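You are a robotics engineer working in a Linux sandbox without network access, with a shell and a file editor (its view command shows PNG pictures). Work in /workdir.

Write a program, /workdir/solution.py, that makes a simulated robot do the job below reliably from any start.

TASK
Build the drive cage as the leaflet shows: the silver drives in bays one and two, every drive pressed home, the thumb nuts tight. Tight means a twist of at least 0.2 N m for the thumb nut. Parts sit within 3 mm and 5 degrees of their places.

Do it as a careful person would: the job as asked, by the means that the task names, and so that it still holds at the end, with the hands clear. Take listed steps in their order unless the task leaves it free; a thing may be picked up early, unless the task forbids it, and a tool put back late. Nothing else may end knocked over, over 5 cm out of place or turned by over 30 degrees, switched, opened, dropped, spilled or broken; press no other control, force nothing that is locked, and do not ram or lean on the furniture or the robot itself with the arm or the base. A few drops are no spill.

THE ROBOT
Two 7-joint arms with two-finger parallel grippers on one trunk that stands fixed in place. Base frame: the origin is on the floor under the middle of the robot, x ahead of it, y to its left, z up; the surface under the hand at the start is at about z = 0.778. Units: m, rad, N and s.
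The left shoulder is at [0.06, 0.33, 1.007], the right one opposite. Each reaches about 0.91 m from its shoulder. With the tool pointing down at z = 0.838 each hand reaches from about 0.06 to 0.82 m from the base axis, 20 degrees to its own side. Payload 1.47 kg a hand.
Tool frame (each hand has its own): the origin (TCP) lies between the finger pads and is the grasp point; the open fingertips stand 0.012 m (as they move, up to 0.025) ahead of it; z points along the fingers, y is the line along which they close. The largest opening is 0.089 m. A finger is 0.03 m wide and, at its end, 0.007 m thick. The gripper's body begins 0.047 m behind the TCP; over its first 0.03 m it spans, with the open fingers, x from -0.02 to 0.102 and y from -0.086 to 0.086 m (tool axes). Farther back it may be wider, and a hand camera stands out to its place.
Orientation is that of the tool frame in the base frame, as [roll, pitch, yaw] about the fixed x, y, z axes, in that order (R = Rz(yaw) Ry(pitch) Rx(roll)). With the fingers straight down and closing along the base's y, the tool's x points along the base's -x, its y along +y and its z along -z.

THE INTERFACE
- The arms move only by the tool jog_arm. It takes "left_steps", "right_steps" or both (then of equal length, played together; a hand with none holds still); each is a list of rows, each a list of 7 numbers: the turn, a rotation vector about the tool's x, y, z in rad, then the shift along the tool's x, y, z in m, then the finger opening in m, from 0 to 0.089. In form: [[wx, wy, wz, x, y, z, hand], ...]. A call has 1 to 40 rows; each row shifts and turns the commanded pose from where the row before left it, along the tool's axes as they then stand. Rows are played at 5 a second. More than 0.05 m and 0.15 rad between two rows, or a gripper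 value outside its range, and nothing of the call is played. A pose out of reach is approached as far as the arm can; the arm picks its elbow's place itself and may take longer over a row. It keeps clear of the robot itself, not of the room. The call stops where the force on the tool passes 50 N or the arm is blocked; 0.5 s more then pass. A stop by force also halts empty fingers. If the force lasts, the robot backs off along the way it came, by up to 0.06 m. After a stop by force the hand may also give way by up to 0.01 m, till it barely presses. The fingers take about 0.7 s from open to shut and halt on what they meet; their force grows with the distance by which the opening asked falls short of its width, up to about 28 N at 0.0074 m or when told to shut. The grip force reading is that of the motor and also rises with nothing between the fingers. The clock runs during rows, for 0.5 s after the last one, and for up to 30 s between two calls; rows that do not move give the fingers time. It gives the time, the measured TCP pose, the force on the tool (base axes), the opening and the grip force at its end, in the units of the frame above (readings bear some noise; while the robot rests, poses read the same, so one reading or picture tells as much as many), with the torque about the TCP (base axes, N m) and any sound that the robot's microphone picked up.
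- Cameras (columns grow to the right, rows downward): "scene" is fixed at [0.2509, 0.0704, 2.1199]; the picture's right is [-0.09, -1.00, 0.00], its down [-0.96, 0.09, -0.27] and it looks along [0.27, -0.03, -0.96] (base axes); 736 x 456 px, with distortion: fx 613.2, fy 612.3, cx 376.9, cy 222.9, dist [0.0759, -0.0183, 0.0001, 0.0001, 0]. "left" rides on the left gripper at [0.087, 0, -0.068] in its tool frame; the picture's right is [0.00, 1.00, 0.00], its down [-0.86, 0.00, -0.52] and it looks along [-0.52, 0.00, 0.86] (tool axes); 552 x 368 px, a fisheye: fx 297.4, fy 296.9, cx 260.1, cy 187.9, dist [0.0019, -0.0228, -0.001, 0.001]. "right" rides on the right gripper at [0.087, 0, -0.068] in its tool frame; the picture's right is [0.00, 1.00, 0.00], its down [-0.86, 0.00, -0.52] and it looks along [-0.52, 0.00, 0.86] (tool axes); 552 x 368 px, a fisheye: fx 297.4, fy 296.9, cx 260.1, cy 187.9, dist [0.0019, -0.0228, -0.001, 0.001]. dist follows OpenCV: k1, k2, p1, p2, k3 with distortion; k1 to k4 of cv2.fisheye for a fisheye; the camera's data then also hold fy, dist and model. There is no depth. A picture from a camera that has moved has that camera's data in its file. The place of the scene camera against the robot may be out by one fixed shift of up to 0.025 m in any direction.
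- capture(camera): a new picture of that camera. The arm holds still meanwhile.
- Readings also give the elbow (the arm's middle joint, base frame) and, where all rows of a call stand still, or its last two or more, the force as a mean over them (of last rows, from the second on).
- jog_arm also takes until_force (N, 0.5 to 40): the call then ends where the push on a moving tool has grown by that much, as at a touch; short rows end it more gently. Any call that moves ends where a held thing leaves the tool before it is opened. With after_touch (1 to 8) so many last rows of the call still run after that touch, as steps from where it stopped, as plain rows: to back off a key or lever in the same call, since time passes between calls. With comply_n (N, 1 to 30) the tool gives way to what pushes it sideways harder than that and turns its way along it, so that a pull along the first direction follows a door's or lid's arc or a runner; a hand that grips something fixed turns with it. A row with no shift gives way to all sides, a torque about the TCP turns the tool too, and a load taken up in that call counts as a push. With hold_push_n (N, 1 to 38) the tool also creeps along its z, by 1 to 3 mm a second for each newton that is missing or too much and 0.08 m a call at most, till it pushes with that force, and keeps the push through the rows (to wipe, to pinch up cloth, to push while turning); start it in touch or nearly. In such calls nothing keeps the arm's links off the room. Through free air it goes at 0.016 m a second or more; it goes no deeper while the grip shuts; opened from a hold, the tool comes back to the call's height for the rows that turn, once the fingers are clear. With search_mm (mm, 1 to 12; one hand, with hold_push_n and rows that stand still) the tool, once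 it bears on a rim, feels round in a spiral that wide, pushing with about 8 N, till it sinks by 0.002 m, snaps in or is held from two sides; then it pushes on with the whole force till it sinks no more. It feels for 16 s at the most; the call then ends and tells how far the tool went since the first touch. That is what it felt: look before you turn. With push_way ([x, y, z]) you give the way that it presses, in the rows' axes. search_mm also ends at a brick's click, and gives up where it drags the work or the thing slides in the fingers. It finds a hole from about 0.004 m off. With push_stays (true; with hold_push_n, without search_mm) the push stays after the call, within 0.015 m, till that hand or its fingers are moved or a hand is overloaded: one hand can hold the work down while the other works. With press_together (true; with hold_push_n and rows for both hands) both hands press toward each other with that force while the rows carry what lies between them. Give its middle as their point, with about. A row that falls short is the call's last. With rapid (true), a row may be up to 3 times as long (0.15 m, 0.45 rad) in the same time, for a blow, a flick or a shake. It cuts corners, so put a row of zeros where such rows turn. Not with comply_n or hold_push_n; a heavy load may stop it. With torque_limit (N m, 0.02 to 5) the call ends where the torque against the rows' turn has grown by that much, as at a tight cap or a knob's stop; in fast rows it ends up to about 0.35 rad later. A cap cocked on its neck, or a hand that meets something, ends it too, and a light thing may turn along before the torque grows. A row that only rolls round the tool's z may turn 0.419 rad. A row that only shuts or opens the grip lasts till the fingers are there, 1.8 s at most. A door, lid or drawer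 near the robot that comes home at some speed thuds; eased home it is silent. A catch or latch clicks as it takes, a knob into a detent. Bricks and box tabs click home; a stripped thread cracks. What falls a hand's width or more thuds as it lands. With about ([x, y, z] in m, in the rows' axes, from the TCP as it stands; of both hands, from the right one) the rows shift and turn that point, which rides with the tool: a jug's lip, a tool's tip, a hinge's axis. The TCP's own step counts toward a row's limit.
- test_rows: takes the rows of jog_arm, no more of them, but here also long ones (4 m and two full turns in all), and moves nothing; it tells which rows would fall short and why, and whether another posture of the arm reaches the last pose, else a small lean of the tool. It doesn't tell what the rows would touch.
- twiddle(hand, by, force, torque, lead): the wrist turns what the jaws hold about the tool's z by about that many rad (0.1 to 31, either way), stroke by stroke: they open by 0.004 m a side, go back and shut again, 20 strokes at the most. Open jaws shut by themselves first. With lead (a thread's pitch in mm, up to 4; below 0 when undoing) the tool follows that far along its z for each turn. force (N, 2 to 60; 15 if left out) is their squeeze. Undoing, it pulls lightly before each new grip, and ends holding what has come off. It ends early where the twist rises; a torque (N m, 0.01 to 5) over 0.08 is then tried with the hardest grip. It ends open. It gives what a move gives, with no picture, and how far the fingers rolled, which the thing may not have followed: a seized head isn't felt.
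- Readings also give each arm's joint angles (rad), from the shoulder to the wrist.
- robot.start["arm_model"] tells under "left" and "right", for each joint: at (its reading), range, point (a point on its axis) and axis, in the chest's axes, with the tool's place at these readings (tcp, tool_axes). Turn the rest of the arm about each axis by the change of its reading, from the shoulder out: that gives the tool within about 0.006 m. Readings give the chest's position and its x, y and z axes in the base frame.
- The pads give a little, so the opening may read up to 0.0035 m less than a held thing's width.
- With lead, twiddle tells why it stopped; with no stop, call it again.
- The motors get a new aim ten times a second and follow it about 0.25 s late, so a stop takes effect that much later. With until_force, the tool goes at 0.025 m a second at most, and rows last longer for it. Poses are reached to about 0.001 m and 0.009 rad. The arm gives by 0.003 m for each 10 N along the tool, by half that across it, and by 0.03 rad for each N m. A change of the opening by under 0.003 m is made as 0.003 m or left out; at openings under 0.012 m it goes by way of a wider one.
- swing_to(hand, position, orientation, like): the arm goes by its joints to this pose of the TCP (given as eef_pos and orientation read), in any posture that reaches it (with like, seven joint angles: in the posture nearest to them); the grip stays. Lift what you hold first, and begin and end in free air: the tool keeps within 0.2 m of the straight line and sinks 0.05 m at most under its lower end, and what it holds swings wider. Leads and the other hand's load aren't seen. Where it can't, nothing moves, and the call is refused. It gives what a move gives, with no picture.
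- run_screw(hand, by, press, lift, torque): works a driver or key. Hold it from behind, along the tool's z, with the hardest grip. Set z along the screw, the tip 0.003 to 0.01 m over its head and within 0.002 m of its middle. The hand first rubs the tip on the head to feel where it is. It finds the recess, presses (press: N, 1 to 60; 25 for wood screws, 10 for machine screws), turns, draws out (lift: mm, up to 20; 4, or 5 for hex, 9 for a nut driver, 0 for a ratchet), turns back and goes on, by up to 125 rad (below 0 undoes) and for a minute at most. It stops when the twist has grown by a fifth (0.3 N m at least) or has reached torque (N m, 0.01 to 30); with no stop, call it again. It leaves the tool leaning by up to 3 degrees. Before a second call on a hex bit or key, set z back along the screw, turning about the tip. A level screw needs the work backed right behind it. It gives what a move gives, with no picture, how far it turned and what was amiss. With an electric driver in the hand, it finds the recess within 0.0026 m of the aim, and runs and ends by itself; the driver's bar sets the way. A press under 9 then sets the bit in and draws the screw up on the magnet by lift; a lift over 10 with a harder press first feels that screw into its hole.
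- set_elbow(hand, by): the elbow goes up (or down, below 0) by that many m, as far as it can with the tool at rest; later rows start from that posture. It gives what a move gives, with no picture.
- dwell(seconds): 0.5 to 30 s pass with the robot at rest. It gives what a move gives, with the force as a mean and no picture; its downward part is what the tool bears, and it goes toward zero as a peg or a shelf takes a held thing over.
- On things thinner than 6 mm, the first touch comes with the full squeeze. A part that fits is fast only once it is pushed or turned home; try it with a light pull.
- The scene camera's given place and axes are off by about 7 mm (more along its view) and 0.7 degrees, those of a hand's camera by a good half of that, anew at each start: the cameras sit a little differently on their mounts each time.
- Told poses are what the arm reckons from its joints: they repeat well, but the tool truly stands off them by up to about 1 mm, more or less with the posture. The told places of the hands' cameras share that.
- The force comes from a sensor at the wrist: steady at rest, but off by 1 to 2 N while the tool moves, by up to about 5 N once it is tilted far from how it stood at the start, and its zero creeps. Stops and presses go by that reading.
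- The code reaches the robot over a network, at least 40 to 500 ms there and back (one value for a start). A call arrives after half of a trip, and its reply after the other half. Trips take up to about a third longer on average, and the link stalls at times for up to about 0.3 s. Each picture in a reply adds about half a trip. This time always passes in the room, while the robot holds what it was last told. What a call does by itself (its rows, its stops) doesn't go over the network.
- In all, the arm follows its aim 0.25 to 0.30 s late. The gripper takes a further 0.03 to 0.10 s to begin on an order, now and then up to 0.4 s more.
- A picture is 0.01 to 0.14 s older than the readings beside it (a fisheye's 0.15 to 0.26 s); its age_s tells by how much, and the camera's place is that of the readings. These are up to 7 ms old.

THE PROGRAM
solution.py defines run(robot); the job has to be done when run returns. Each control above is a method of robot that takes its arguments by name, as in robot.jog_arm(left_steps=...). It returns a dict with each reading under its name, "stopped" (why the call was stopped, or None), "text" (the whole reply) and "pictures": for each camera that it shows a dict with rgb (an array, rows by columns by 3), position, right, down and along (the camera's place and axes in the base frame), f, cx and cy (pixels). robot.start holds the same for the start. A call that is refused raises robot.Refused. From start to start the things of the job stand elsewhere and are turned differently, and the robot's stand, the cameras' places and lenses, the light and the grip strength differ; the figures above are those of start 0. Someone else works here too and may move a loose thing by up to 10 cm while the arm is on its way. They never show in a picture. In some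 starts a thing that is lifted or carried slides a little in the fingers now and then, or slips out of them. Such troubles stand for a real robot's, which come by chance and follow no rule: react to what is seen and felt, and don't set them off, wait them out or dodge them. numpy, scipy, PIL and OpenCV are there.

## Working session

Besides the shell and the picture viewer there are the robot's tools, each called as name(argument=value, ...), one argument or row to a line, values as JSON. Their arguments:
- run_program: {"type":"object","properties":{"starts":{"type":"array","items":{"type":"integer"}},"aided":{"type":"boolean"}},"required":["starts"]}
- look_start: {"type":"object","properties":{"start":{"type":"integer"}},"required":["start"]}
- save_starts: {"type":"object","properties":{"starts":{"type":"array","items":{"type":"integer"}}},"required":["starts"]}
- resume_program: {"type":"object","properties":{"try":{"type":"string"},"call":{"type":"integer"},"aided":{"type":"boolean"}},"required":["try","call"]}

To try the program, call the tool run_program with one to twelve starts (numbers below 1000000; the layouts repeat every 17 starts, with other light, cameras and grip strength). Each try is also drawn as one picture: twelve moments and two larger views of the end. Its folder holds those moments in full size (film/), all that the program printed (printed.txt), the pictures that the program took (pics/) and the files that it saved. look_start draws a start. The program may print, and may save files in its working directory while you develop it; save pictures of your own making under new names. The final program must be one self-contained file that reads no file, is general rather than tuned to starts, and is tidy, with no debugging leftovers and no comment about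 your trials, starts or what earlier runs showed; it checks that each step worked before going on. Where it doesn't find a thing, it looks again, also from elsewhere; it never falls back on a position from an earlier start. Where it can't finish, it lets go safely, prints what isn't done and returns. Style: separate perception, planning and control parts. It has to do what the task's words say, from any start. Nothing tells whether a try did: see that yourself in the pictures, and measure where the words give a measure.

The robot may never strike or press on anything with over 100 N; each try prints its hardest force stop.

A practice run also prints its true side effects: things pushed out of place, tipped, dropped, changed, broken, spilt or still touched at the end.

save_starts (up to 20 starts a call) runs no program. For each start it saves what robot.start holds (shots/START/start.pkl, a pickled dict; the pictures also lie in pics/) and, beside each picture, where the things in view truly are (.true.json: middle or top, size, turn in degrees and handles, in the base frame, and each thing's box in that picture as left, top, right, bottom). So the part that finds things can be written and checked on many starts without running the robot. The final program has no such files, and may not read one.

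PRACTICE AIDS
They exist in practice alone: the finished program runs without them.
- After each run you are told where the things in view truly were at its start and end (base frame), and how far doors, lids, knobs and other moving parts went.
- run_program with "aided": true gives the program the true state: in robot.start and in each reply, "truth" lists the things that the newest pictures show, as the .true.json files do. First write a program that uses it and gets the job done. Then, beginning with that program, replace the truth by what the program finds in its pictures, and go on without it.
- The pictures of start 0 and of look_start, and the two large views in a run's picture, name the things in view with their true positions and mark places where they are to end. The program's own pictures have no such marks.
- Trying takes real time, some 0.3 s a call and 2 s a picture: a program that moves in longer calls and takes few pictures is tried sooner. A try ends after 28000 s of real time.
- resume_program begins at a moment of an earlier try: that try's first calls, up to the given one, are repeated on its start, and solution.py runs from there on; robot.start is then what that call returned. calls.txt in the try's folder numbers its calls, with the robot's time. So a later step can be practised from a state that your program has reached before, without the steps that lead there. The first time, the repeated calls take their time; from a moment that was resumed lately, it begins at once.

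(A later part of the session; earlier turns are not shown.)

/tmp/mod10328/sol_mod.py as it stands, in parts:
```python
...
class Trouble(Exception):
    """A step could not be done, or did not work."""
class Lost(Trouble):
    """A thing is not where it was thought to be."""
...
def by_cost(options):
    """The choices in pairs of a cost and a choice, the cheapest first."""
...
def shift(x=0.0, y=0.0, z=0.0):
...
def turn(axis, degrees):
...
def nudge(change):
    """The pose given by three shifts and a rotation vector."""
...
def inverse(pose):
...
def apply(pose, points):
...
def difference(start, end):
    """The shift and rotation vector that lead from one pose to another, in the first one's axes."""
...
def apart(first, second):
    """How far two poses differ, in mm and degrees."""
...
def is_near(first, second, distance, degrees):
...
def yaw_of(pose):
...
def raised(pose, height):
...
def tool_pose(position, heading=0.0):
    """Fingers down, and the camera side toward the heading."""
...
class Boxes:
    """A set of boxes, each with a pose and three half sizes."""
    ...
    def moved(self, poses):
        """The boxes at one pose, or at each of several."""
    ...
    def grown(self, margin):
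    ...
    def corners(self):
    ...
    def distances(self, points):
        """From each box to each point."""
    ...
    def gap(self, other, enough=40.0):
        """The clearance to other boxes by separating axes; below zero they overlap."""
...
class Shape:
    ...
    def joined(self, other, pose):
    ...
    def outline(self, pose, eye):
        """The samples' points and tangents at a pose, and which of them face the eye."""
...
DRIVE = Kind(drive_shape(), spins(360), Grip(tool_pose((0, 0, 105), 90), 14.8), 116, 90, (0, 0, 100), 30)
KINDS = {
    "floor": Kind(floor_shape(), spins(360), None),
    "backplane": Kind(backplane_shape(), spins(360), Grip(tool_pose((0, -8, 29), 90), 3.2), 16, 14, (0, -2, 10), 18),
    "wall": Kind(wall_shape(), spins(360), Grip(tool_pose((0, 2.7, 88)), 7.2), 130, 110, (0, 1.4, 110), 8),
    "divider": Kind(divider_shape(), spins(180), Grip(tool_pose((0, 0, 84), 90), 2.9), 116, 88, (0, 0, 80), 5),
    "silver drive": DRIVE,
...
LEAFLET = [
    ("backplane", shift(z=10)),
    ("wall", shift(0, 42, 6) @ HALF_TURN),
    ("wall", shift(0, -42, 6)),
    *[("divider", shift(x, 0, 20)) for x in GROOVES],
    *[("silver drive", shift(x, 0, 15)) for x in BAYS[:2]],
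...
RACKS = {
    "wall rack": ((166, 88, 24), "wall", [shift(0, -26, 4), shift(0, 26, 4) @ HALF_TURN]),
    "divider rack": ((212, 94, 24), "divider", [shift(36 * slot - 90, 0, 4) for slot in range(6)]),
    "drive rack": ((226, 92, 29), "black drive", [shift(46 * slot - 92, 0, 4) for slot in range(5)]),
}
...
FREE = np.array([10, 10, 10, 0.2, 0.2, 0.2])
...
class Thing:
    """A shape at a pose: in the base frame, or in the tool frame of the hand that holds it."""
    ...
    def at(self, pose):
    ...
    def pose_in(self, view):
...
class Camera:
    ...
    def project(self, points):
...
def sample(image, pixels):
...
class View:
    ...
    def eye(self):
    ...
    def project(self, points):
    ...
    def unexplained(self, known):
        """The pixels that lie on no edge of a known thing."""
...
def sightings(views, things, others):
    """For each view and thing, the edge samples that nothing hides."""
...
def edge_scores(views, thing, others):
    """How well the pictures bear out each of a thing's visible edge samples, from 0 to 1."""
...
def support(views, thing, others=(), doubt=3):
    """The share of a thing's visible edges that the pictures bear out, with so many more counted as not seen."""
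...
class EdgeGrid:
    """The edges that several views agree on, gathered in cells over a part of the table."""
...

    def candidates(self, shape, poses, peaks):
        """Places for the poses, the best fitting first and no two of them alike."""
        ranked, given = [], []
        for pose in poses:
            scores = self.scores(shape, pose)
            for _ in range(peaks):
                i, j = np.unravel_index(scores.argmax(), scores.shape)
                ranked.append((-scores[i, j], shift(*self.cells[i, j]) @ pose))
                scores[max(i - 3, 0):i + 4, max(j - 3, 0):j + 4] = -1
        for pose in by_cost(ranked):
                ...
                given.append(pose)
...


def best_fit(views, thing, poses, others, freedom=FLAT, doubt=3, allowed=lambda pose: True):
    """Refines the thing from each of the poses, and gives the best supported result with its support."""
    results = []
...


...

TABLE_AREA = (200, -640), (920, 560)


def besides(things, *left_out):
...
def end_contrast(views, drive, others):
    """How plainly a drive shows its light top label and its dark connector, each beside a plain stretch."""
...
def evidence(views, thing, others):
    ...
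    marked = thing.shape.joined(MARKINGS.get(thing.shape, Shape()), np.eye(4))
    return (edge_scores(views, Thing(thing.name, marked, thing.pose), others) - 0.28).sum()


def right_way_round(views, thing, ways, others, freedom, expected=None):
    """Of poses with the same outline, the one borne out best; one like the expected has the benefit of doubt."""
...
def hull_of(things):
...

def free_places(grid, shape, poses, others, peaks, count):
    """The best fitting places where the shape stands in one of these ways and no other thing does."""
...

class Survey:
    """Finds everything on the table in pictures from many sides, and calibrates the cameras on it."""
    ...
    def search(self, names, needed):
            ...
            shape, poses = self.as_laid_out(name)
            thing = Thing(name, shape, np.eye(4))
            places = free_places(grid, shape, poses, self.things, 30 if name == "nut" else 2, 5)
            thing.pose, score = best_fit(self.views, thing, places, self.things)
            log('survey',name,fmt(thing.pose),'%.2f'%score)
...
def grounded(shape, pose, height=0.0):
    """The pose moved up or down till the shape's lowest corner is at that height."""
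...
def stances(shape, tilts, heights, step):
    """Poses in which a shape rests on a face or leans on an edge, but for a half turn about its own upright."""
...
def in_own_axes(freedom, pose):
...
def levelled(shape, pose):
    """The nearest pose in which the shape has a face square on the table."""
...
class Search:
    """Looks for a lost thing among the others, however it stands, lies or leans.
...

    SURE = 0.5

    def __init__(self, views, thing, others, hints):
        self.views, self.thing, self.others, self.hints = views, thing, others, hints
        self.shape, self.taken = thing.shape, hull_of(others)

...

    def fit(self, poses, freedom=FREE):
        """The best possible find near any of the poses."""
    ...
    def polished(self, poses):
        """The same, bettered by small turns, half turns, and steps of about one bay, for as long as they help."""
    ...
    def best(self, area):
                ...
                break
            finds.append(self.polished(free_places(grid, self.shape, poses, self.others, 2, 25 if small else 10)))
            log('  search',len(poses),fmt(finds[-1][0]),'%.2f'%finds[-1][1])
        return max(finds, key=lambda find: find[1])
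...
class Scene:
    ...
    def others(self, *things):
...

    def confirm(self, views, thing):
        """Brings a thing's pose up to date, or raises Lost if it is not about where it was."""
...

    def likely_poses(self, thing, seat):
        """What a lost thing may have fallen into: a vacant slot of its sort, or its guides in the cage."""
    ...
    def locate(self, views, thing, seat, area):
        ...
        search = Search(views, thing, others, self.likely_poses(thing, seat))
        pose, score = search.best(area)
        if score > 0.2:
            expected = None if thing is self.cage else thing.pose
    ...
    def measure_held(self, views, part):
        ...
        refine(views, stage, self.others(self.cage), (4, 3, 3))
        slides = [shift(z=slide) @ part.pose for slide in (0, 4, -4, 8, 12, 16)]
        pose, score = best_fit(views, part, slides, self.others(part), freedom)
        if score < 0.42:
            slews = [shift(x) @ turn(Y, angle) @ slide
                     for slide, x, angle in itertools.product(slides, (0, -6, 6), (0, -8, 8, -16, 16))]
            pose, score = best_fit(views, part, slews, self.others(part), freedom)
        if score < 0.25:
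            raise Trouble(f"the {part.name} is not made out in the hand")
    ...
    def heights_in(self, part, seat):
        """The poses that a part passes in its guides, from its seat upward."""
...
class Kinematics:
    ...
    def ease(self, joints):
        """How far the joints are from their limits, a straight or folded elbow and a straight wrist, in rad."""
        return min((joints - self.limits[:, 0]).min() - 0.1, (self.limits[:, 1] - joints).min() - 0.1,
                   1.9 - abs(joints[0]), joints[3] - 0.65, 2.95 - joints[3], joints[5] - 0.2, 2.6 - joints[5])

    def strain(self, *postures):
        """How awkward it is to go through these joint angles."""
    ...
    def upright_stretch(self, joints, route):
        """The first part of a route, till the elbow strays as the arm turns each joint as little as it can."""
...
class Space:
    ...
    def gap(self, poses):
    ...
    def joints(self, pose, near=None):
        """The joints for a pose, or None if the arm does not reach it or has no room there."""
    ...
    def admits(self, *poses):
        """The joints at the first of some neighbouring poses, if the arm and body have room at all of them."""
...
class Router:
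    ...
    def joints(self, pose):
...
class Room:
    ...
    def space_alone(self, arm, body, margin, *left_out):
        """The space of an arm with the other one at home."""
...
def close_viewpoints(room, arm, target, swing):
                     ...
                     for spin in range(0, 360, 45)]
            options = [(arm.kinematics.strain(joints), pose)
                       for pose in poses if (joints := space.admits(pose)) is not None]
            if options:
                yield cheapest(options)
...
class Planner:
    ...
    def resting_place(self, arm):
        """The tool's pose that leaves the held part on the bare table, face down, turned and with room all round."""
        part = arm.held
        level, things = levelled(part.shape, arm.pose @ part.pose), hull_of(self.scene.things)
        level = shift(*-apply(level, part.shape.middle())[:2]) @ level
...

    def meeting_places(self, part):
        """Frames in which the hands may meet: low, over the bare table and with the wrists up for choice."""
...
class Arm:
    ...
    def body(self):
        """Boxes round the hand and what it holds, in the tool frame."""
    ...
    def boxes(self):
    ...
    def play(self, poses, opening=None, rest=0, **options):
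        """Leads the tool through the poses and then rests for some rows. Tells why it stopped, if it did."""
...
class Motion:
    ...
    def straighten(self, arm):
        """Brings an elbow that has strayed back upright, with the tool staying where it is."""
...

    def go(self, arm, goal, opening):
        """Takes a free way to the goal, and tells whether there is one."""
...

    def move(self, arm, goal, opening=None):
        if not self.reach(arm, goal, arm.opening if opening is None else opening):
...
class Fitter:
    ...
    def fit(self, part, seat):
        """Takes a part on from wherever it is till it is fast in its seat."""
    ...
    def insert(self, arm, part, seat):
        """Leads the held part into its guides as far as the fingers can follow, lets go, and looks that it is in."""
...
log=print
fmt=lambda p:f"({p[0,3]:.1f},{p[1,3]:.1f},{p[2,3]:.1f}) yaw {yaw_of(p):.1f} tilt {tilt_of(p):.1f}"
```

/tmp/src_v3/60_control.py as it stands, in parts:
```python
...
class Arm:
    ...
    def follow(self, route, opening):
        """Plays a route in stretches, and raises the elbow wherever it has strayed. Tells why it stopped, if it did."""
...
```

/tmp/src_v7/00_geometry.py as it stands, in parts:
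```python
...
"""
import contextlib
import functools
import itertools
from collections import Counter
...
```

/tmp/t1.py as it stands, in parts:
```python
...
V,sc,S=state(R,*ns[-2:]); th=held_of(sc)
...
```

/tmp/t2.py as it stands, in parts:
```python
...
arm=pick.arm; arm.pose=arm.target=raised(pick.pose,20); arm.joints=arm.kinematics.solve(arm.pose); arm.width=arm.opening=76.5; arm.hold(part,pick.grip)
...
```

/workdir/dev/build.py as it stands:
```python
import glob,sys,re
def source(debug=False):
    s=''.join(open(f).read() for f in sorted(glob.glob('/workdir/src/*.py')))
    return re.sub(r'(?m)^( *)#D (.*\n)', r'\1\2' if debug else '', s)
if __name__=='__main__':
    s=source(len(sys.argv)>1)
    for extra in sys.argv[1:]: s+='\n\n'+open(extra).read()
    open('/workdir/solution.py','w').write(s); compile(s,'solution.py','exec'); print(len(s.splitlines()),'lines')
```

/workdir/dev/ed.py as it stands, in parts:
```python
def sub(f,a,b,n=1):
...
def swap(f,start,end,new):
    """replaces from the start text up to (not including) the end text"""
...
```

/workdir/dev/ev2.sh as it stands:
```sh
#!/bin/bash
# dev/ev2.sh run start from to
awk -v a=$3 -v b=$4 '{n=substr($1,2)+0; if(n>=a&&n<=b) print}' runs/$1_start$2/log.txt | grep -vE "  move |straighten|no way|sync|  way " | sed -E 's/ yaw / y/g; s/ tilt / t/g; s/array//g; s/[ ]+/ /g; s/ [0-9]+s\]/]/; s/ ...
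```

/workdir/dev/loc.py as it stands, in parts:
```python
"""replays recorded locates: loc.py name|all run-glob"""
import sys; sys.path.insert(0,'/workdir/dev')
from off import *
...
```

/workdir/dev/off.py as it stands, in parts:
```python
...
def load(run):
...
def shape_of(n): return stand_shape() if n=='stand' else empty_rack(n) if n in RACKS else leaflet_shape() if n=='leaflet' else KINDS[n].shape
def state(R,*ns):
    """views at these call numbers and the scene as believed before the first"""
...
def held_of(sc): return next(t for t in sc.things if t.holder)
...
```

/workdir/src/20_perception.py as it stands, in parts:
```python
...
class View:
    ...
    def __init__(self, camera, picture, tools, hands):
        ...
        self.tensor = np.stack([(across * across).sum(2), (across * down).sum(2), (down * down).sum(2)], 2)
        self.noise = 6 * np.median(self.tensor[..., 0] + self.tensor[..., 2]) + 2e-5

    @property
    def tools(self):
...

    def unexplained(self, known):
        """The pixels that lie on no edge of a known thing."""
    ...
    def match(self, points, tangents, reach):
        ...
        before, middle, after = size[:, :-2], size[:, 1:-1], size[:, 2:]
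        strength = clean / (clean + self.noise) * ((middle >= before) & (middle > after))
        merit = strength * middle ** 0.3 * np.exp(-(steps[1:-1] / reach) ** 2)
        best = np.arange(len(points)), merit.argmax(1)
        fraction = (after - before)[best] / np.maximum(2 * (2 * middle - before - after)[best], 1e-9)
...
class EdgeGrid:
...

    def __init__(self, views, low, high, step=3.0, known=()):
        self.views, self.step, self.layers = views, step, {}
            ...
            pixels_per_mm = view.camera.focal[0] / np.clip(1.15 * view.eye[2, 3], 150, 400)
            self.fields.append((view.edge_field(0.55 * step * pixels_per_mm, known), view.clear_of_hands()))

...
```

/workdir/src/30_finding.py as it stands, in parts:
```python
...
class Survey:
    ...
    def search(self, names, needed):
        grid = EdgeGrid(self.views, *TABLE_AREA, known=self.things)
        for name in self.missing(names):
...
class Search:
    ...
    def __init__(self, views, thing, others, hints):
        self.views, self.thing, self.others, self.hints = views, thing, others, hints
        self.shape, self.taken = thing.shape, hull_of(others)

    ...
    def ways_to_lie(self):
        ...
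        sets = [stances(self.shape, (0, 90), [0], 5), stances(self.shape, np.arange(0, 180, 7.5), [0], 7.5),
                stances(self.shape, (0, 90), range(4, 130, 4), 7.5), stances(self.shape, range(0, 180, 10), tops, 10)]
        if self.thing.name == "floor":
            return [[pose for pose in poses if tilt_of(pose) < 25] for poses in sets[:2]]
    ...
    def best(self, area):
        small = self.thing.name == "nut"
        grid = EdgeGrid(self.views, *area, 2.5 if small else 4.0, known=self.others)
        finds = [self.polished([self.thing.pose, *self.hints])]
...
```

```bash
cd /workdir && cat > /tmp/e2.py <<'E'
import sys; sys.path.insert(0,'/workdir/dev')
from ed import *
sub('30','''    return (edge_scores(views, Thing(thing.name, marked, thing.pose), others) - 0.28).sum()
''','''    amount = (edge_scores(views, Thing(thing.name, marked, thing.pose), others) - 0.28).sum()
    return amount + (100 * end_contrast(views, thing, others) if thing.shape is DRIVE.shape else 0)
''')
swap('20','    def candidates(','def best_fit','''    def candidates(self, shape, poses, allowed, peaks, count):
        """So many of the best fitting places for the poses as are allowed, no two of them alike."""
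        ranked, places = [], []
        for pose in poses:
            scores = self.scores(shape, pose)
            for _ in range(peaks):
                i, j = np.unravel_index(scores.argmax(), scores.shape)
                ranked.append((-scores[i, j], shift(*self.cells[i, j]) @ pose))
                scores[max(i - 3, 0):i + 4, max(j - 3, 0):j + 4] = -1
        for pose in by_cost(ranked):
            if len(places) < count and allowed(pose) and not any(is_near(pose, other, 8, 13) for other in places):
                places.append(pose)
        return places


''')
swap('30','def free_places','class Survey','')
sub('30','''            thing = Thing(name, shape, np.eye(4))
            places = free_places(grid, shape, poses, self.things, 30 if name == "nut" else 2, 5)
''','''            thing, taken = Thing(name, shape, np.eye(4)), hull_of(self.things)
            places = grid.candidates(shape, poses, lambda pose: shape.boxes.moved(pose).gap(taken) > -5,
                                     30 if name == "nut" else 2, 5)
''')
swap('30','''        self.shape, self.taken = thing.shape, hull_of(others)''','    def fit(self, poses','''        self.shape, self.taken, self.barred = thing.shape, hull_of(others), Boxes()
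        for other in others:
            if other.name not in RACKS or KINDS[RACKS[other.name][1]].shape is not thing.shape:
                self.barred += hull_of([other]).grown(15 if other.name == "leaflet" else 0)

    def is_possible(self, pose):
        """Whether the thing would rest on something, and reach into nothing but its rack or a hinted guide.

        The leaflet is given a wide berth, since its pictures may look like parts.
        """
        hull, middle = self.shape.hull.moved(pose), self.shape.middle()
        if min(hull.corners()[..., 2].min(), hull.gap(self.taken, 7)) > 6:
            return False
        return self.shape.boxes.moved(pose).gap(self.barred, 0) > -7 or any(
            np.linalg.norm(apply(pose - hint, middle)) < 10 and abs(pose[:3, 2] @ hint[:3, 2]) > 0.97
            for hint in self.hints)

''')
sub('30','''            finds.append(self.polished(free_places(grid, self.shape, poses, self.others, 2, 25 if small else 10)))
''','''            finds.append(self.polished(grid.candidates(self.shape, poses, self.is_possible, 3, 25 if small else 12)))
''')
sub('30','''        pose, score = search.best(area)
''','''        pose, score = search.best(np.clip(area, *TABLE_AREA))
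''')
swap('30','    def confirm(self, views, thing):','    def likely_poses','''    def displacements(self, thing):
        """Poses that the cage may have been pushed to, or a held part may have slid and swung to."""
        if thing is self.cage:
            return [thing.pose @ shift(x, y) @ turn(Z, yaw)
                    for x, y, yaw in itertools.product(range(-12, 13, 6), range(-12, 13, 6), (-4, 0, 4))]
        return [shift(x) @ turn(Y, angle) @ shift(z=z) @ thing.pose
                for x, z, angle in itertools.product((0, -6, 6), SLIDES, (0, -8, 8, -16, 16)) if thing.holder]

    def confirm(self, views, thing):
        """Brings a thing's pose up to date, or raises Lost if it is not about where it was."""
        freedom = in_own_axes(self.OFFERED if thing.holder else self.SETTLED, thing.pose)
        doubt = 25 if thing is self.cage else 3
        pose, score = best_fit(views, thing, [thing.pose], self.others(thing), freedom, doubt)
        if score < 0.4:
            poses = [thing.pose, *self.displacements(thing)]
            pose, score = best_fit(views, thing, poses, self.others(thing), freedom, doubt)
        #D log('  confirm',thing.name,'%.2f'%score,difference(thing.pose,pose)*[1,1,1,57,57,57])
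        if score < 0.3:
            raise Lost(thing, "is not where it was")
        thing.pose = pose

    def confirm_for_grasp(self, views, part):
        """The same from near by, where it also shows for sure on which side a loose nut has its collar."""
        believed = part.pose
        if part.name == "nut" and part.holder is None:
            over = grounded(part.shape, believed @ shift(z=18) @ turn(X, 180), part.hull().corners()[..., 2].min())
            freedom = in_own_axes(self.SETTLED, believed)
            part.pose = right_way_round(views, part, [believed, over], self.others(part), freedom)
        self.confirm(views, part)
        if apart(believed, part.pose)[1] > (7 if part.holder else 90):
            raise Trouble(f"the {part.name} lies otherwise than was thought")

''')
sub('30','''        slides = [shift(z=slide) @ part.pose for slide in (0, 4, -4, 8, 12, 16)]
        pose, score = best_fit(views, part, slides, self.others(part), freedom)
        if score < 0.42:
            slews = [shift(x) @ turn(Y, angle) @ slide
                     for slide, x, angle in itertools.product(slides, (0, -6, 6), (0, -8, 8, -16, 16))]
            pose, score = best_fit(views, part, slews, self.others(part), freedom)
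''','''        pose, score = best_fit(views, part, [shift(z=z) @ part.pose for z in SLIDES], self.others(part), freedom)
        if score < 0.42:
            pose, score = best_fit(views, part, self.displacements(part), self.others(part), freedom)
''')
sub('30','''TABLE_AREA = (200, -640), (920, 560)
''','''TABLE_AREA = (200, -640), (920, 560)
SLIDES = (0, 4, -4, 8, 12, 16)
''')
# planning
sub('40','''        """How far the joints are from their limits, a straight or folded elbow and a straight wrist, in rad."""
        return min((joints - self.limits[:, 0]).min() - 0.1, (self.limits[:, 1] - joints).min() - 0.1,
                   1.9 - abs(joints[0]), joints[3] - 0.65, 2.95 - joints[3], joints[5] - 0.2, 2.6 - joints[5])
''','''        """How far the joints are from their limits and from a cramped or stretched posture, in rad."""
        return min((joints - self.limits[:, 0]).min() - 0.1, (self.limits[:, 1] - joints).min() - 0.1,
                   1.9 - abs(joints[0]), joints[1] + 1.1, joints[3] - 0.65, 2.95 - joints[3],
                   joints[5] - 0.2, 2.6 - joints[5])
''')
sub('50','''            options = [(arm.kinematics.strain(joints), pose)
                       for pose in poses if (joints := space.admits(pose)) is not None]
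''','''            options = [(arm.kinematics.strain(joints), pose) for pose in poses
                       if (joints := space.admits(pose)) is not None and arm.kinematics.ease(joints) > 0.25]
''')
swap('50','''        part = arm.held
        level, things''','    def meeting_places','''        part, things = arm.held, hull_of(self.scene.things)
        spots = np.array(list(itertools.product(range(300, 601, 20), range(-360, 401, 20), [5])))
        detours = sum(np.linalg.norm(spots[:, :2] - place, axis=1) for place in (arm.pose[:2, 3], (450, 0)))
        crowding = np.maximum(140 - things.distances(spots).min(0), 0)
        spots = spots[np.argsort(detours + 10 * crowding)[:150]]
        space = self.room.space_alone(arm, arm.body(), 8)
        for tool in (arm.pose, tool_pose((0, 0, 0), yaw_of(arm.pose))):
            level = levelled(part.shape, tool @ part.pose)
            level = shift(*-apply(level, part.shape.middle())[:2]) @ level
            for spot, yaw in itertools.product(spots, (90, -90, 45, -45, 0)):
                pose = shift(*spot[:2]) @ turn(Z, yaw) @ level @ inverse(part.pose)
                if space.admits(raised(pose, arm.slide + 30)) is not None and space.joints(pose) is not None:
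                    return pose
        raise Trouble(f"there is no room to put the {part.name} down")

''')
swap('60','    def go(self, arm, goal, opening):','    def move(self','''    def follow(self, arm, route, opening):
        """Plays a route, and tells whether the arm kept to it."""
        while route:
            self.straighten(arm)
            if not is_near(arm.target, route[0], 49, 8.5):
                #D log('  off route',arm.side,apart(arm.target,route[0]),arm.joints)
                return False
            stretch = arm.kinematics.upright_stretch(arm.joints, route)
            route = route[len(stretch):]
            if arm.play(stretch, opening, rest=0 if route else 3):
                raise Trouble(f"the {arm.side} arm was stopped on its way")
        return True

    def go(self, arm, goal, opening):
        """Takes a free way to the goal, and tells whether there is one that the arm can keep to."""
        if is_near(arm.target, goal, 0.5, 0.3) and opening == arm.opening:
            return True
        for _ in range(3):
            #D t0=_time.time()
            route = self.room.route(arm, goal, opening)
            if route is None:
                #D log('  no way',arm.side,fmt(goal))
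                break
            if self.follow(arm, route, opening):
                #D log('  move',arm.side,fmt(goal),len(route),'rows %.1fs'%(_time.time()-t0),'err %.1f'%apart(goal,arm.pose)[0],arm.joints)
                return True
        return False

    def reach(self, arm, goal, opening):
        """The same, but if need be the fingers are set first and the other arm goes home."""
        if self.go(arm, goal, opening):
            return True
        self.go(arm, arm.target, opening)
        if arm.other.held is None:
            self.go(arm.other, arm.other.home, arm.other.opening)
        return self.go(arm, goal, opening)

''')
E
python3 /tmp/e2.py; python3 /tmp/t1.py >/dev/null; cat >> /tmp/t1.py <<'E'
import sol_mod as M
M.log=print; t=time.time()
try: sc.confirm_for_grasp(V,th)
except Exception as e: print(e)
print(time.time()-t)
E
python3 /tmp/t1.py; python3 /tmp/t2.py;  (timeout 500 python3 dev/loc.py other '041_start121' 2>&1 | cut -c1-170); grep -E "^041_121" /tmp/loc_before.txt | cut -c1-170
```

```text
[351, 352]
0.19309654340353063 296 [(np.float64(0.22), 109), (np.float64(0.17), 187)]
  confirm wall 0.27 [-0.49 -4.44  1.06 -7.62 -0.1   0.28]
the wall is not where it was
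1.4289922714233398
right (281.5,-81.6,17.4) yaw -177.3 tilt 180.0 76.0
(305.6,-111.2,99.7) yaw -116.6 tilt 127.8 (315.6,-68.9,116.9) yaw -0.0 tilt 127.8 (333.2,-33.5,147.6) yaw -0.0 tilt 127.8 [ 0.68  0.08  0.    2.36  1.24  0.96 -0.  ] 14.9
[ 0.2  -0.13  0.    2.63  0.96  1.19  1.35]
gap -4.292014582281908 [ 0.57 -0.01  0.    2.36  1.13  1.06  0.05] 40.0 29.020837353660234
(300.0,-80.0,17.4) yaw -26.6 tilt 180.0
(300.0,-80.0,17.4) yaw -26.6 tilt 180.0
(285.9,-128.3,65.5) yaw 116.6 tilt 52.2
041_121 232 divider 12 0.20 | 0.20 0.07 0.11 0.14 0.14 [330. 186.] [330. 186. 177.] y90 t0 (array([ -0.,  -1., -45.]), -90.0, 45) 43s
041_121 392 divider 12 0.23 | 0.21 0.16 0.16 0.23 0.15 [338. 187.] [332. 188.  80.] y-90 t177 (array([-2., -3., 52.]), -90.0, 45) 50s
041_121 524 divider 12 0.20 | 0.20 0.09 0.08 0.11 0.08 [330. 186.] [331. 185.  84.] y90 t6 (array([-1., -0., 48.]), -90.0, 45) 40s
041_121 610 divider 10 0.43 | 0.21 0.43 0.18 0.38 0.00 [175. 309.] [328. 172.   6.] y-25 t90 (array([  2.,  13., 126.]), -90.0, 45) 29s
041_121 669 divider 14 0.59 | 0.11 0.15 0.15 0.59 [330. 186.] [331. 167. 117.] y102 t90 (array([ 0.,  0., -0.]), 59.0, 90) 32s
041_121 1031 silver drive 10 0.57 | 0.36 0.09 0.57 [510. 374.] [606. 386.  56.] y-90 t115 (array([-0.,  1.,  0.]), -90.0, 115) 15s
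041_121 1127 silver drive 13 0.23 | 0.23 0.12 0.19 0.11 0.11 [334. 160.] [330. 154.  79.] y-90 t3 (array([  1.,  21., -14.]), -90.0, 0) 46s
041_121 1275 silver drive 8 0.24 | 0.24 0.23 0.20 0.22 0.22 [786.  36.] [621. 389.  50.] y-76 t0 (array([-15.,  -2.,   6.]), -90.0, 115) 28s
041_121 1319 silver drive 9 0.29 | 0.29 0.16 0.19 0.22 0.22 [778.  37.] [609. 278.  50.] y90 t0 (array([ -3., 109.,   6.]), -90.0, 115) 27s
041_121 1358 silver drive 8 0.39 | 0.39 0.30 0.21 0.19 0.19 [786.  36.] [622. 261.  63.] y90 t4 (array([-16., 126.,  -7.]), -90.0, 115) 31s
041_121 1405 silver drive 8 0.35 | 0.35 0.32 0.34 0.22 0.00 [792.  36.] [628. 276.  49.] y-85 t5 (array([-22., 111.,   7.]), -90.0, 115) 26s
041_121 1459 silver drive 10 0.36 | 0.36 0.11 0.09 0.22 0.16 [781.  37.] [626. 257.  62.] y-85 t8 (array([-20., 130.,  -6.]), -90.0, 115) 28s
041_121 1496 silver drive 8 0.37 | 0.37 0.25 0.26 0.22 0.22 [781.  37.] [631. 272.  60.] y83 t4 (array([-25., 115.,  -4.]), -90.0, 115) 30s
041_121 1542 silver drive 8 0.28 | 0.10 0.28 0.20 0.19 0.20 [771.  38.] [616. 180.  40.] y93 t84 (array([-10., 207.,  16.]), -90.0, 115) 26s
041_121 1583 silver drive 9 0.36 | 0.36 0.19 0.23 0.27 0.18 [771.  38.] [621. 263.  59.] y-88 t11 (array([-15., 124.,  -3.]), -90.0, 115) 29s
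041_121 1622 silver drive 8 0.29 | 0.25 0.29 0.19 0.21 0.21 [771.  38.] [619. 189.  50.] y-91 t180 (array([-13., 198.,   6.]), -90.0, 115) 32s
041_121 1668 silver drive 10 0.31 | 0.28 0.31 0.18 0.22 0.17 [771.  38.] [614. 178.  40.] y92 t86 (array([ -8., 209.,  16.]), -90.0, 115) 29s
041_121 232 divider 12 0.20 | 0.20 0.16 0.17 0.00 0.00 [330. 186.] [330. 186. 177.] y90 t0 (array([ -0.,  -1., -45.]), -90.0, 45) 44s
041_121 392 divider 12 0.23 | 0.21 0.16 0.15 0.23 0.19 [338. 187.] [331. 186.  83.] y90 t91 (array([-1., -1., 49.]), -90.0, 45) 53s
041_121 524 divider 12 0.22 | 0.20 0.19 0.19 0.19 0.22 [330. 186.] [175. 309.  38.] y-4 t90 (array([ 155., -124.,   94.]), -90.0, 45) 58s
041_121 610 divider 10 0.21 | 0.21 0.18 0.18 0.00 0.00 [175. 309.] [330. 186.  65.] y-89 t2 (array([ 0., -1., 67.]), -90.0, 45) 22s
041_121 669 divider 14 0.15 | 0.11 0.15 0.14 0.00 0.00 [330. 186.] [330. 186.  65.] y-89 t2 (array([  1., -19.,  52.]), 59.0, 90) 43s
041_121 1031 silver drive 10 0.44 | 0.44 0.09 0.10 0.26 0.00 [510. 374.] [334. 160.  64.] y-68 t24 (array([-3., 15.,  1.]), -90.0, 0) 32s
041_121 1127 silver drive 13 0.26 | 0.26 0.14 0.18 0.00 0.00 [334. 160.] [335. 157.  62.] y-74 t156 (array([-4., 18.,  3.]), -90.0, 0) 49s
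041_121 1275 silver drive 8 0.57 | 0.57 [786.  36.] [778.  37.  39.] y-9 t90 (array([-172.,  350.,   17.]), -90.0, 115) 4s
041_121 1319 silver drive 9 0.41 | 0.41 0.12 0.40 0.00 0.22 [778.  37.] [786.  36.  39.] y171 t89 (array([-180.,  351.,   17.]), -90.0, 115) 28s
041_121 1358 silver drive 8 0.59 | 0.59 [786.  36.] [792.  36.  39.] y172 t90 (array([-186.,  351.,   17.]), -90.0, 115) 2s
041_121 1405 silver drive 8 0.59 | 0.59 [792.  36.] [781.  37.  39.] y171 t90 (array([-175.,  350.,   17.]), -90.0, 115) 5s
041_121 1459 silver drive 10 0.50 | 0.46 0.10 0.50 [781.  37.] [781.  37.  39.] y171 t90 (array([-175.,  350.,   17.]), -90.0, 115) 16s
041_121 1496 silver drive 8 0.56 | 0.56 [781.  37.] [771.  38.  40.] y-9 t89 (array([-165.,  349.,   16.]), -90.0, 115) 4s
041_121 1542 silver drive 8 0.56 | 0.56 [771.  38.] [771.  38.  40.] y-9 t90 (array([-165.,  349.,   16.]), -90.0, 115) 2s
041_121 1583 silver drive 9 0.59 | 0.59 [771.  38.] [771.  38.  40.] y-9 t90 (array([-165.,  349.,   16.]), -90.0, 115) 2s
041_121 1622 silver drive 8 0.55 | 0.55 [771.  38.] [771.  38.  40.] y-9 t89 (array([-165.,  349.,   16.]), -90.0, 115) 5s
041_121 1668 silver drive 10 0.52 | 0.52 [771.  38.] [771.  38.  40.] y-8 t90 (array([-165.,  349.,   16.]), -90.0, 115) 2s
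```

```bash
cd /workdir && cat > /tmp/t7.py <<'E'
import sys; sys.path.insert(0,'/workdir/dev')
from off import *
R=load('runs/041_start107')
V,sc,S=state(R,351,352); th=held_of(sc); oth=sc.others(th)
rng=np.random.default_rng(0); res=[]
for k in range(400):
    d=rng.normal(0,[3,1,4,0.06,0.15,0.06]); p,s=best_fit(V,th,[shift(z=20)@nudge(d)@shift(z=-20)@th.pose],oth,FREE); res.append((s,p))
res.sort(key=lambda r:-r[0])
for s,p in res[:4]: print('%.2f'%s,difference(shift(z=20),p@inverse(th.pose)@shift(z=20))*[1,1,1,57,57,57])
print(th.pose)
E
python3 /tmp/t7.py; dev/ev2.sh 041 107 329 337
```

```text
0.34 [ 1.86  0.04  1.27  3.95 -8.07 -0.31]
0.30 [ 2.24  0.13  1.54  4.06 -5.2  -0.64]
0.29 [  3.82   0.55  -1.02   5.49 -10.5   -1.07]
0.29 [ 2.04 -0.28  2.6   3.49 -6.9   0.03]
[[  0.     0.     1.   -55.  ]
 [  1.     0.     0.   -66.  ]
 [  0.     1.     0.    26.73]
 [  0.     0.     0.     1.  ]]
[329] LOCATE wall (365.2,-43.0,50.1) y-110.3 t1.4 11
[329] confirm floor 0.51 [ 0.5 1. 0.4 0.2 -0.2 -0.2]
[329] hint wall (690.3,-100.9,8.5) y79.0 t10.1 0.15
[329] search 216 (476.9,-99.3,6.5) y56.3 t89.8 0.20
[329] search 2256 (387.0,-35.5,4.8) y-123.0 t69.0 0.58
[329] FOUND wall (387.0,-35.4,4.8) y-123.1 t68.9 ( ([430. , -63.4, 24.6]),  (([430., -63., 25.]), -123.0, 69))
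[329] PART wall right (386.0,-113.5,49.6) y-33.0 t158.9 12.6 24.599999999999994 True
[334] confirm wall 0.64 [-0.6 0.1 -0.1 -0.1 0.1 -0.3]
[335] at [0.1 0. 2.6] False
[337] grip wall 12.8 [-0.3 0. 2.1]
```

```bash
cd /workdir && head -20 src/00_geometry.py && cat > /tmp/e3.py <<'E'
import sys; sys.path.insert(0,'/workdir/dev')
from ed import *
swap('20','    def unexplained(','        gain = ','''    def without(self, known):
        """The same view, but blind to the edges of known things."""
        view = copy.copy(self)
        view.heeded = self.heeded.copy()
        for _, thing, seen in sightings([self], known, ()):
            points, tangents, _ = thing.shape.outline(thing.pose_in(self), self.eye[:3, 3])
            ends = points[seen, None] + np.array([[-3], [3]]) * tangents[seen, None]
            cv2.polylines(view.heeded, self.project(ends).round().astype(np.int32), False, 0, 2)
        return view

    def edge_field(self, blur):
        """Per pixel, a quadratic form that tells how well a direction in space fits the edge there."""
        xx, xy, yy = np.moveaxis(self.tensor, 2, 0)
        share = cv2.erode(self.heeded, np.ones((3, 3))) / (cv2.dilate(xx + yy, np.ones((5, 5))) + self.noise)
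''')
sub('20','''self.tensor[..., 2]) + 2e-5
''','''self.tensor[..., 2]) + 2e-5
        self.heeded = np.ones_like(self.tensor[..., 0])
''')
sub('20','''((middle >= before) & (middle > after))
''','''((middle >= before) & (middle > after))
        strength *= sample(self.heeded, profile[:, 1:-1])
''')
sub('20','step=3.0, known=()):','step=3.0):')
sub('20','pixels_per_mm, known)','pixels_per_mm)')
sub('30','grid = EdgeGrid(self.views, *TABLE_AREA, known=self.things)','grid = EdgeGrid([view.without(self.things) for view in self.views], *TABLE_AREA)')
sub('30','2.5 if small else 4.0, known=self.others)','2.5 if small else 4.0)')
sub('30','''        self.views, self.thing, self.others, self.hints = views, thing, others, hints
''','''        self.views = [view.without(others) for view in views]
        self.thing, self.others, self.hints = thing, others, hints
''')
sub('30','''                stances(self.shape, (0, 90), range(4, 130, 4), 7.5), stances(self.shape, range(0, 180, 10), tops, 10)]
''','''                stances(self.shape, (0, 90), range(4, 130, 4), 7.5), stances(self.shape, range(0, 180, 10), tops, 10),
                stances(self.shape, range(0, 180, 15), range(10, 125, 8), 15)]
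''')
sub('00','import contextlib\n','import contextlib\nimport copy\n')
E
python3 /tmp/e3.py; python3 - <<'E'
import cv2,numpy as np
for t in (1,2,3):
    m=np.ones((9,9),np.float32); cv2.polylines(m,np.array([[[0,4],[8,4]]],np.int32),False,0,t); print(t,(m[:,4]==0).sum())
E
sed -i 's/c\[.ns.\]\[-1\]-c\[.ns.\]\[0\]>90)/c["ns"][-1]-c["ns"][0]>90 or c["ns"][-1]>1290)/' dev/loc.py
(timeout 1500 python3 dev/loc.py all '041_*' '040_*' > /tmp/loc_after.txt 2>&1 &) ; sleep 560; wc -l /tmp/loc_after.txt
```

```text
"""Builds the five-bay drive cage with two arms and their hand cameras.

Lengths are in mm, with z measured from the table top; poses are 4 x 4 matrices.
The parts of this file: geometry, models, perception, planning, control, the job.
"""
import contextlib
import functools
import itertools
from collections import Counter

import cv2
import numpy as np
from scipy.spatial.transform import Rotation

TABLE_HEIGHT = 778.0
X, Y, Z = np.eye(3)


class Trouble(Exception):
    """A step could not be done, or did not work."""
1 1
2 3
3 5
44 /tmp/loc_after.txt
```

```bash
sleep 500; cd /workdir; wc -l /tmp/loc_after.txt; pgrep -f loc.py | wc -l; sed -E 's/array//g; s/[ ]+/ /g; s/\. / /g; s/\.\]/]/g; s/\.,/,/g; s/\.0//g' /tmp/loc_after.txt | awk '{print}' | sed -E 's/\[[^]]*\] (\[[^]]*\])/\1/' | cut -c1-120
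```

```text
97 /tmp/loc_after.txt
4
040_1 125 wall 12 0.64 | 05 0.64 [602 -31 13] y-23 t88 (([0, 0, 1]), -23, 88) 11s
040_1 291 divider 11 0.70 | 06 0.70 [385 115 5] y80 t85 (([ 0, -0, -0]), -98, 86) 7s
040_1 549 silver drive 11 0.48 | 08 0.48 0.48 0.48 0.48 0.29 [386 141 50] y-98 t0 (([0, 0, 0]), -98, 0) 70s
040_1 687 black drive 14 0.58 | 0.17 0.58 [511 40 50] y-95 t0 (([0, 1, 0]), -95, 0) 10s
040_1 820 nut 12 0.70 | 09 0.70 [ 455 -103 7] y-8 t0 None 5s
040_1 960 nut 13 0.65 | 05 0.65 [520 39 7] y-7 t180 None 5s
040_10 139 backplane 14 0.62 | 0.62 [374 28 19] y-91 t17 (([0, 0, 1]), -90, 18) 8s
040_10 261 backplane 13 0.64 | 0.64 [359 35 18] y89 t8 (([-0, -0, 1]), 89, 8) 6s
040_10 439 divider 13 0.67 | 07 0.23 0.67 [552 106 14] y-90 t109 (([1, 0, 1]), 90, 109) 16s
040_10 672 silver drive 11 0.59 | 09 0.59 [431 199 50] y-89 t180 (([-1, -0, 0]), -89, 180) 7s
040_10 794 black drive 9 0.55 | 09 0.55 [628 116 50] y-89 t0 (([-0, 0, 0]), -89, 0) 6s
040_10 885 black drive 14 0.68 | 06 0.68 [520 11 35] y-91 t90 (([0, 0, 0]), -90, 90) 8s
040_12 416 black drive 11 0.47 | 0.47 0.47 0.47 0.47 0.10 0.12 [666 103 54] y-90 t0 (([-1, -0, 0]), -90, 0) 59s
040_12 470 black drive 10 0.48 | 05 0.48 0.48 0.48 0.48 0.14 [621 59 50] y-91 t0 (([-0, -1, 0]), -91, 0) 65s
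040_12 558 black drive 7 0.44 | 0.44 0.44 0.44 0.44 0.21 0.20 [665 241 53] y-90 t1 (([-1, -0, 1]), -90, 0) 53s
040_12 671 nut 12 0.55 | 0.27 0.55 [ 589 -241 7] y-23 t0 None 6s
040_12 798 nut 14 0.54 | 05 0.54 [580 3 7] y-19 t0 None 5s
040_14 235 divider 12 0.56 | 08 0.56 [464 113 14] y81 t70 (([-1, -0, 1]), -98, 70) 8s
040_14 292 divider 14 0.61 | 0.15 0.61 [539 0 2] y36 t90 (([-0, -0, -1]), -143, 90) 8s
040_14 418 divider 12 0.44 | 0.44 0.44 0.44 0.44 0.28 0.44 [541 227 44] y-90 t0 (([-2, -0, -0]), -90, 0) 71s
040_14 603 silver drive 10 0.50 | 0.11 0.50 [704 380 35] y-90 t90 (([-1, -0, 0]), -90, 90) 6s
040_14 692 black drive 9 0.47 | 0.47 0.47 0.47 0.47 0.18 0.20 [666 152 54] y-90 t1 (([-1, 1, 0]), -90, 0) 60s
040_14 745 black drive 11 0.47 | 0.47 0.46 0.46 0.47 0.13 0.10 [666 153 54] y-90 t1 (([-1, 0, -0]), -90, 0) 61s
040_14 875 cover 13 0.61 | 07 0.61 [ 370 -147 14] y-86 t0 (([-1, 0, 0]), 94, 0) 7s
040_14 974 nut 13 0.63 | 05 0.63 [499 89 7] y-31 t0 None 4s
040_14 1183 nut 10 0.61 | 0.23 0.61 [ 574 -335 7] y-2 t0 None 6s
040_2 108 floor 14 0.59 | 04 0.59 [428 50 72] y-71 t5 (([-0, -0, -0]), -71, 5) 16s
040_2 292 floor 14 0.63 | 04 0.63 [428 50 72] y-71 t5 (([-0, -0, -0]), -71, 5) 11s
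040_2 463 floor 14 0.61 | 04 0.61 [428 51 72] y-71 t5 (([-0, -1, -0]), -71, 5) 14s
040_2 625 floor 13 0.61 | 0.61 [428 50 72] y-71 t5 (([-0, -0, -0]), -71, 5) 13s
040_2 749 floor 14 0.60 | 04 0.60 [428 50 72] y-71 t5 (([-0, -0, -0]), -71, 5) 14s
040_2 950 floor 14 0.63 | 04 0.63 [428 51 72] y-71 t5 (([-0, -1, -0]), -71, 5) 10s
040_2 1090 floor 14 0.62 | 04 0.62 [428 51 72] y-71 t5 (([ 0, -1, -0]), -71, 5) 8s
040_2 1249 floor 14 0.60 | 0.60 [428 50 72] y-71 t5 (([-0, -0, -0]), -71, 5) 13s
040_4 111 floor 14 0.49 | 07 0.49 0.48 [475 44 65] y-19 t0 (([-1, -0, -0]), -19, 0) 19s
040_4 244 wall 13 0.37 | 07 0.37 0.37 0.31 0.31 0.25 [ 386 -158 55] y-121 t0 (([-1, 0, 0]), -121, 0) 77s
040_4 521 divider 12 0.60 | 06 0.60 [238 151 1] y100 t90 (([-1, 0, -0]), 90, 90) 6s
040_4 638 divider 12 0.65 | 0.19 0.65 [355 269 1] y-88 t90 (([-1, -1, -0]), 91, 90) 6s
040_4 1010 nut 12 0.32 | 05 0.32 0.21 [477 50 13] y-48 t90 None 9s
040_4 1131 nut 11 0.43 | 0.43 0.23 00 [ 439 -200 13] y-139 t90 None 8s
040_4 1194 nut 12 0.37 | 0.37 0.37 00 [ 440 -200 13] y-48 t90 None 7s
040_6 137 wall 12 0.43 | 06 0.43 0.41 0.41 0.42 0.33 [537 -63 55] y-71 t0 (([-0, 0, 0]), -71, 0) 118s
040_6 492 black drive 11 0.45 | 0.45 0.27 0.45 0.45 0.22 0.45 [613 296 57] y-90 t5 (([-1, 0, 0]), -90, 5) 71s
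040_6 538 black drive 11 0.50 | 0.50 [612 296 57] y-90 t5 (([0, 0, 0]), -90, 5) 6s
040_8 174 wall 11 0.45 | 0.11 0.20 0.18 0.45 0.45 0.44 [ 482 -202 63] y92 t7 (([ 1, -0, 0]), 92, 7) 90s
040_8 385 divider 14 0.45 | 04 0.20 0.11 0.45 0.45 0.45 [327 -13 117] y37 t90 (([-0, -0, -0]), -90, 90) 67s
040_8 536 silver drive 14 0.54 | 07 0.54 [440 86 50] y-89 t0 (([-0, 0, 0]), -89, 0) 9s
040_8 700 black drive 11 0.47 | 0.47 0.47 0.47 0.47 0.24 0.24 [615 291 53] y-90 t0 (([-0, 0, 1]), -90, 0) 67s
040_8 1056 nut 13 0.53 | 05 0.53 [ 341 -153 13] y21 t90 None 5s
041_100 430 black drive 12 0.66 | 07 0.66 [462 91 11] y-5 t87 (([1, 0, 0]), 1, 87) 8s
041_100 617 nut 12 0.65 | 0.65 [ 393 -117 7] y-32 t0 None 4s
041_100 852 nut 11 0.54 | 05 0.54 [ 372 -343 13] y-156 t90 None 4s
041_100 983 nut 12 0.66 | 06 0.66 [ 402 -144 7] y-9 t0 None 4s
041_101 438 black drive 10 0.52 | 07 0.52 [635 63 35] y-90 t90 (([ 0, 0, -0]), -90, 90) 7s
041_101 658 nut 14 0.60 | 06 0.60 [322 -97 7] y-23 t0 None 5s
041_101 794 nut 10 0.61 | 0.21 0.61 [763 -83 7] y7 t0 None 5s
041_102 122 backplane 14 0.56 | 0.56 [416 88 18] y-89 t9 (([-0, -0, -0]), -89, 8) 6s
041_102 499 black drive 10 0.56 | 07 0.56 [594 67 50] y-91 t0 (([-0, -0, 0]), -90, 0) 7s
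041_102 594 cover 12 0.74 | 09 0.74 [ 576 -223 14] y93 t0 (([-1, -0, 0]), -86, 0) 7s
041_102 776 nut 10 0.66 | 07 0.66 [597 87 7] y171 t0 None 4s
041_102 993 nut 14 0.66 | 05 0.66 [584 -61 7] y3 t0 None 4s
041_105 87 floor 11 0.68 | 02 0.68 [394 9 65] y-158 t0 (([-0, 0, -0]), -158, 0) 7s
041_105 144 backplane 9 0.58 | 0.58 [756 -40 15] y-90 t0 (([-1, 0, 0]), -90, 0) 4s
041_105 232 wall 11 0.47 | 04 0.47 0.37 0.36 0.47 09 [571 -13 55] y80 t0 (([ 0, -0, 0]), 80, 0) 76s
041_105 515 divider 14 0.72 | 08 0.72 [310 33 2] y88 t90 (([-1, -0, -1]), 52, 90) 7s
041_105 653 divider 13 0.72 | 0.72 [301 200 1] y-133 t90 (([-1, -0, -0]), 1, 90) 4s
041_105 798 black drive 11 0.55 | 0.12 0.55 [678 70 50] y-92 t0 (([ 0, -0, 0]), -92, 0) 7s
041_105 908 black drive 11 0.60 | 05 0.60 [534 3 7] y81 t90 (([-1, 0, -0]), 88, 90) 5s
041_105 964 black drive 12 0.67 | 0.67 [399 219 7] y4 t90 (([-0, -0, -0]), 45, 90) 5s
041_105 1054 black drive 13 0.25 | 0.25 0.22 0.11 0.10 0.16 05 [427 -43 69] y-88 t175 (([-1, 3, 1]), -88, 179) 73s
041_105 1104 black drive 13 0.23 | 0.23 0.20 0.12 0.20 0.12 08 [425 -48 69] y-88 t169 (([0, 8, 1]), -88, 178) 64s
041_105 1241 black drive 14 0.23 | 0.23 0.22 0.10 0.22 0.10 09 [425 -46 69] y-88 t171 (([0, 6, 1]), -88, 178) 67s
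041_107 86 floor 10 0.64 | 06 0.64 [417 122 65] y-175 t0 (([-0, 0, -0]), -175, 0) 8s
041_107 153 backplane 10 0.56 | 0.34 0.17 0.56 [702 96 15] y-91 t0 (([-0, 0, -0]), -92, 0) 18s
041_107 231 wall 11 0.49 | 0.13 0.49 0.49 0.24 0.49 0.49 [627 -81 28] y-90 t66 (([-0, 1, 0]), -90, 67) 90s
041_107 329 wall 11 0.50 | 0.10 0.50 [430 -63 25] y-123 t69 (([0, 0, 0]), -123, 69) 16s
041_107 518 wall 14 0.55 | 0.55 [279 -79 6] y90 t90 (([ 0, 0, -0]), 90, 90) 7s
041_107 633 divider 12 0.65 | 06 0.65 [460 143 2] y-82 t90 (([-0, 1, -1]), 93, 90) 6s
041_107 813 divider 14 0.70 | 0.70 [282 -82 2] y-3 t90 (([-1, 1, -1]), 3, 90) 5s
041_109 130 backplane 12 0.60 | 0.14 0.60 [450 60 5] y-92 t0 (([-1, -1, -0]), -92, 0) 10s
041_109 363 divider 11 0.44 | 0.43 0.44 0.43 0.43 0.43 0.43 [490 264 45] y-90 t1 (([-1, -0, -1]), -90, 1) 78s
041_111 481 cover 13 0.73 | 05 0.73 [ 463 -130 14] y87 t0 (([-0, -0, 0]), 87, 0) 7s
041_111 588 nut 14 0.68 | 05 0.68 [439 140 7] y-12 t0 None 6s
041_111 646 nut 11 0.66 | 06 0.66 [425 179 7] y-27 t0 None 4s
041_111 866 nut 12 0.69 | 06 0.69 [ 419 -133 7] y-6 t0 None 4s
041_111 936 nut 14 0.50 | 06 0.50 [350 -20 13] y-40 t90 None 4s
041_111 1073 nut 12 0.66 | 05 0.66 [ 470 -148 7] y-10 t180 None 4s
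041_113 233 divider 14 0.64 | 08 0.64 [494 55 14] y90 t109 (([-0, 1, -0]), 90, 109) 13s
041_113 482 silver drive 10 0.55 | 0.12 0.55 [527 376 50] y-90 t0 (([0, 1, 0]), -90, 0) 6s
041_113 688 nut 13 0.63 | 0.28 0.63 [ 372 -201 7] y1 t180 None 6s
041_113 818 nut 10 0.69 | 0.69 [ 503 -362 7] y-7 t0 None 2s
041_115 113 backplane 11 0.57 | 0.57 [657 14 15] y-100 t0 (([-1, -1, -0]), -100, 0) 4s
041_115 325 divider 14 0.72 | 09 0.72 [288 69 2] y-92 t90 (([-0, 0, -1]), 90, 90) 7s
041_115 467 divider 14 0.72 | 09 0.72 [276 -6 2] y93 t90 (([-0, -0, -1]), 90, 90) 7s
041_115 974 nut 12 0.68 | 04 0.68 [ 366 -153 7] y-6 t0 None 4s
041_121 232 divider 12 0.50 | 0.11 07 09 06 08 0.50 [330 185 132] y-90 t45 (([ 0, 0, -0]), -90, 45) 56s
041_121 392 divider 12 0.50 | 0.15 0.10 0.10 0.17 0.11 0.50 [330 185 132] y90 t45 (([0, 0, 0]), -90, 45) 63s
```

```bash
cd /workdir; pkill -f loc.py; tail -n +98 /tmp/loc_after.txt | sed -E 's/array//g; s/[ ]+/ /g' | cut -c1-150; sed -i 's/    SURE = 0.5/    SURE = 0.42/' src/30_finding.py; cat > /tmp/t8.py <<'E'
"""the part fitted last is taken as lost: how well is it found in its seat?"""
import sys; sys.path.insert(0,'/workdir/dev')
from off import *
import sol_mod as M
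def one(job):
    run,k=job; R=load(run); c=R['locates'][k]
    V,sc,S=state(R,*c['ns']); F=S[0]['fitted']; lost=sc.things[c['index']]
    if not F or np.linalg.norm(lost.pose[:2,3]-sc.cage.pose[:2,3])>130: return
    sc.things.remove(lost); M.log=lambda *a:0
    try: sc.confirm(V,sc.cage)
    except Lost: return
    out=[]
    for drop,(name,seat) in ((1,F[-1]),(0,LEAFLET[len(F)])):
        sc.cage.shape=shape_of('floor')
        for n,s in F[:len(F)-drop]: sc.cage.shape=sc.cage.shape.joined(shape_of(n),s)
        th=Thing(name,shape_of(name),raised(sc.cage.pose@seat,120)); se=Search(V,th,sc.things,sc.heights_in(th,seat))
        p,s=se.polished(se.hints); d=difference(sc.cage.pose@seat,p)*[1,1,1,57,57,57]
        out.append(f"{name} {s:.2f} "+(f"plain {support(V,th.at(p),sc.things):.2f} {d.round().astype(int)}" if drop else ''))
    return f"{run[5:]} {len(V)} | "+' | absent '.join(out)
jobs=[]
for run in sorted(glob.glob('runs/04*')):
    if not os.path.exists(run+'/rec.pkl'): continue
    for k,c in enumerate(pickle.load(open(run+'/rec.pkl','rb')).get('locates',[])):
        if not (len(c['ns'])<4 or c['ns'][0]<40 or len(c['ns'])>15 or c['ns'][-1]-c['ns'][0]>90) and c['ns'][-1]<1000 and 'start121' not in run: jobs.append((run,k))
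import multiprocessing
with multiprocessing.Pool(2) as P:
    for r in P.imap(one,jobs):
        if r: print(r,flush=True)
E
timeout 500 python3 /tmp/t8.py
```

```text
040_start1 14 | black drive 0.30 plain 0.54 [ 2  0  0  0 -1  0] | absent black drive 0.06 
040_start10 14 | black drive 0.29 plain 0.60 [0 0 0 0 0 0] | absent black drive 0.05 
040_start14 12 | wall 0.31 plain 0.42 [0 0 0 0 0 0] | absent divider 0.08 
040_start8 14 | divider 0.20 plain 0.36 [-1  0  1 -1  0  0] | absent divider 0.05 
040_start8 14 | divider 0.43 plain 0.66 [0 1 0 0 0 0] | absent silver drive 0.05 
041_start100 12 | silver drive 0.34 plain 0.81 [   0    0  100 -179    0    0] | absent black drive 0.04 
041_start100 12 | nut 0.57 plain 0.70 [-1  0  0  0  0  8] | absent nut 0.04 
041_start101 10 | black drive 0.27 plain 0.53 [ 5 -1  1 -1 -3  0] | absent black drive 0.07 
041_start102 14 | nut 0.55 plain 0.69 [ 0 -1  0  0  0 -5] | absent nut 0.05 
041_start105 11 | black drive 0.29 plain 0.58 [-1  0  0  0  0  0] | absent black drive 0.05 
041_start107 12 | wall 0.33 plain 0.42 [0 1 0 0 0 0] | absent divider 0.06 
041_start111 13 | black drive 0.37 plain 0.63 [ 1  0  0  0 -1  0] | absent cover 0.05 
041_start111 14 | nut 0.49 plain 0.70 [0 0 0 0 1 3] | absent nut 0.06 
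```

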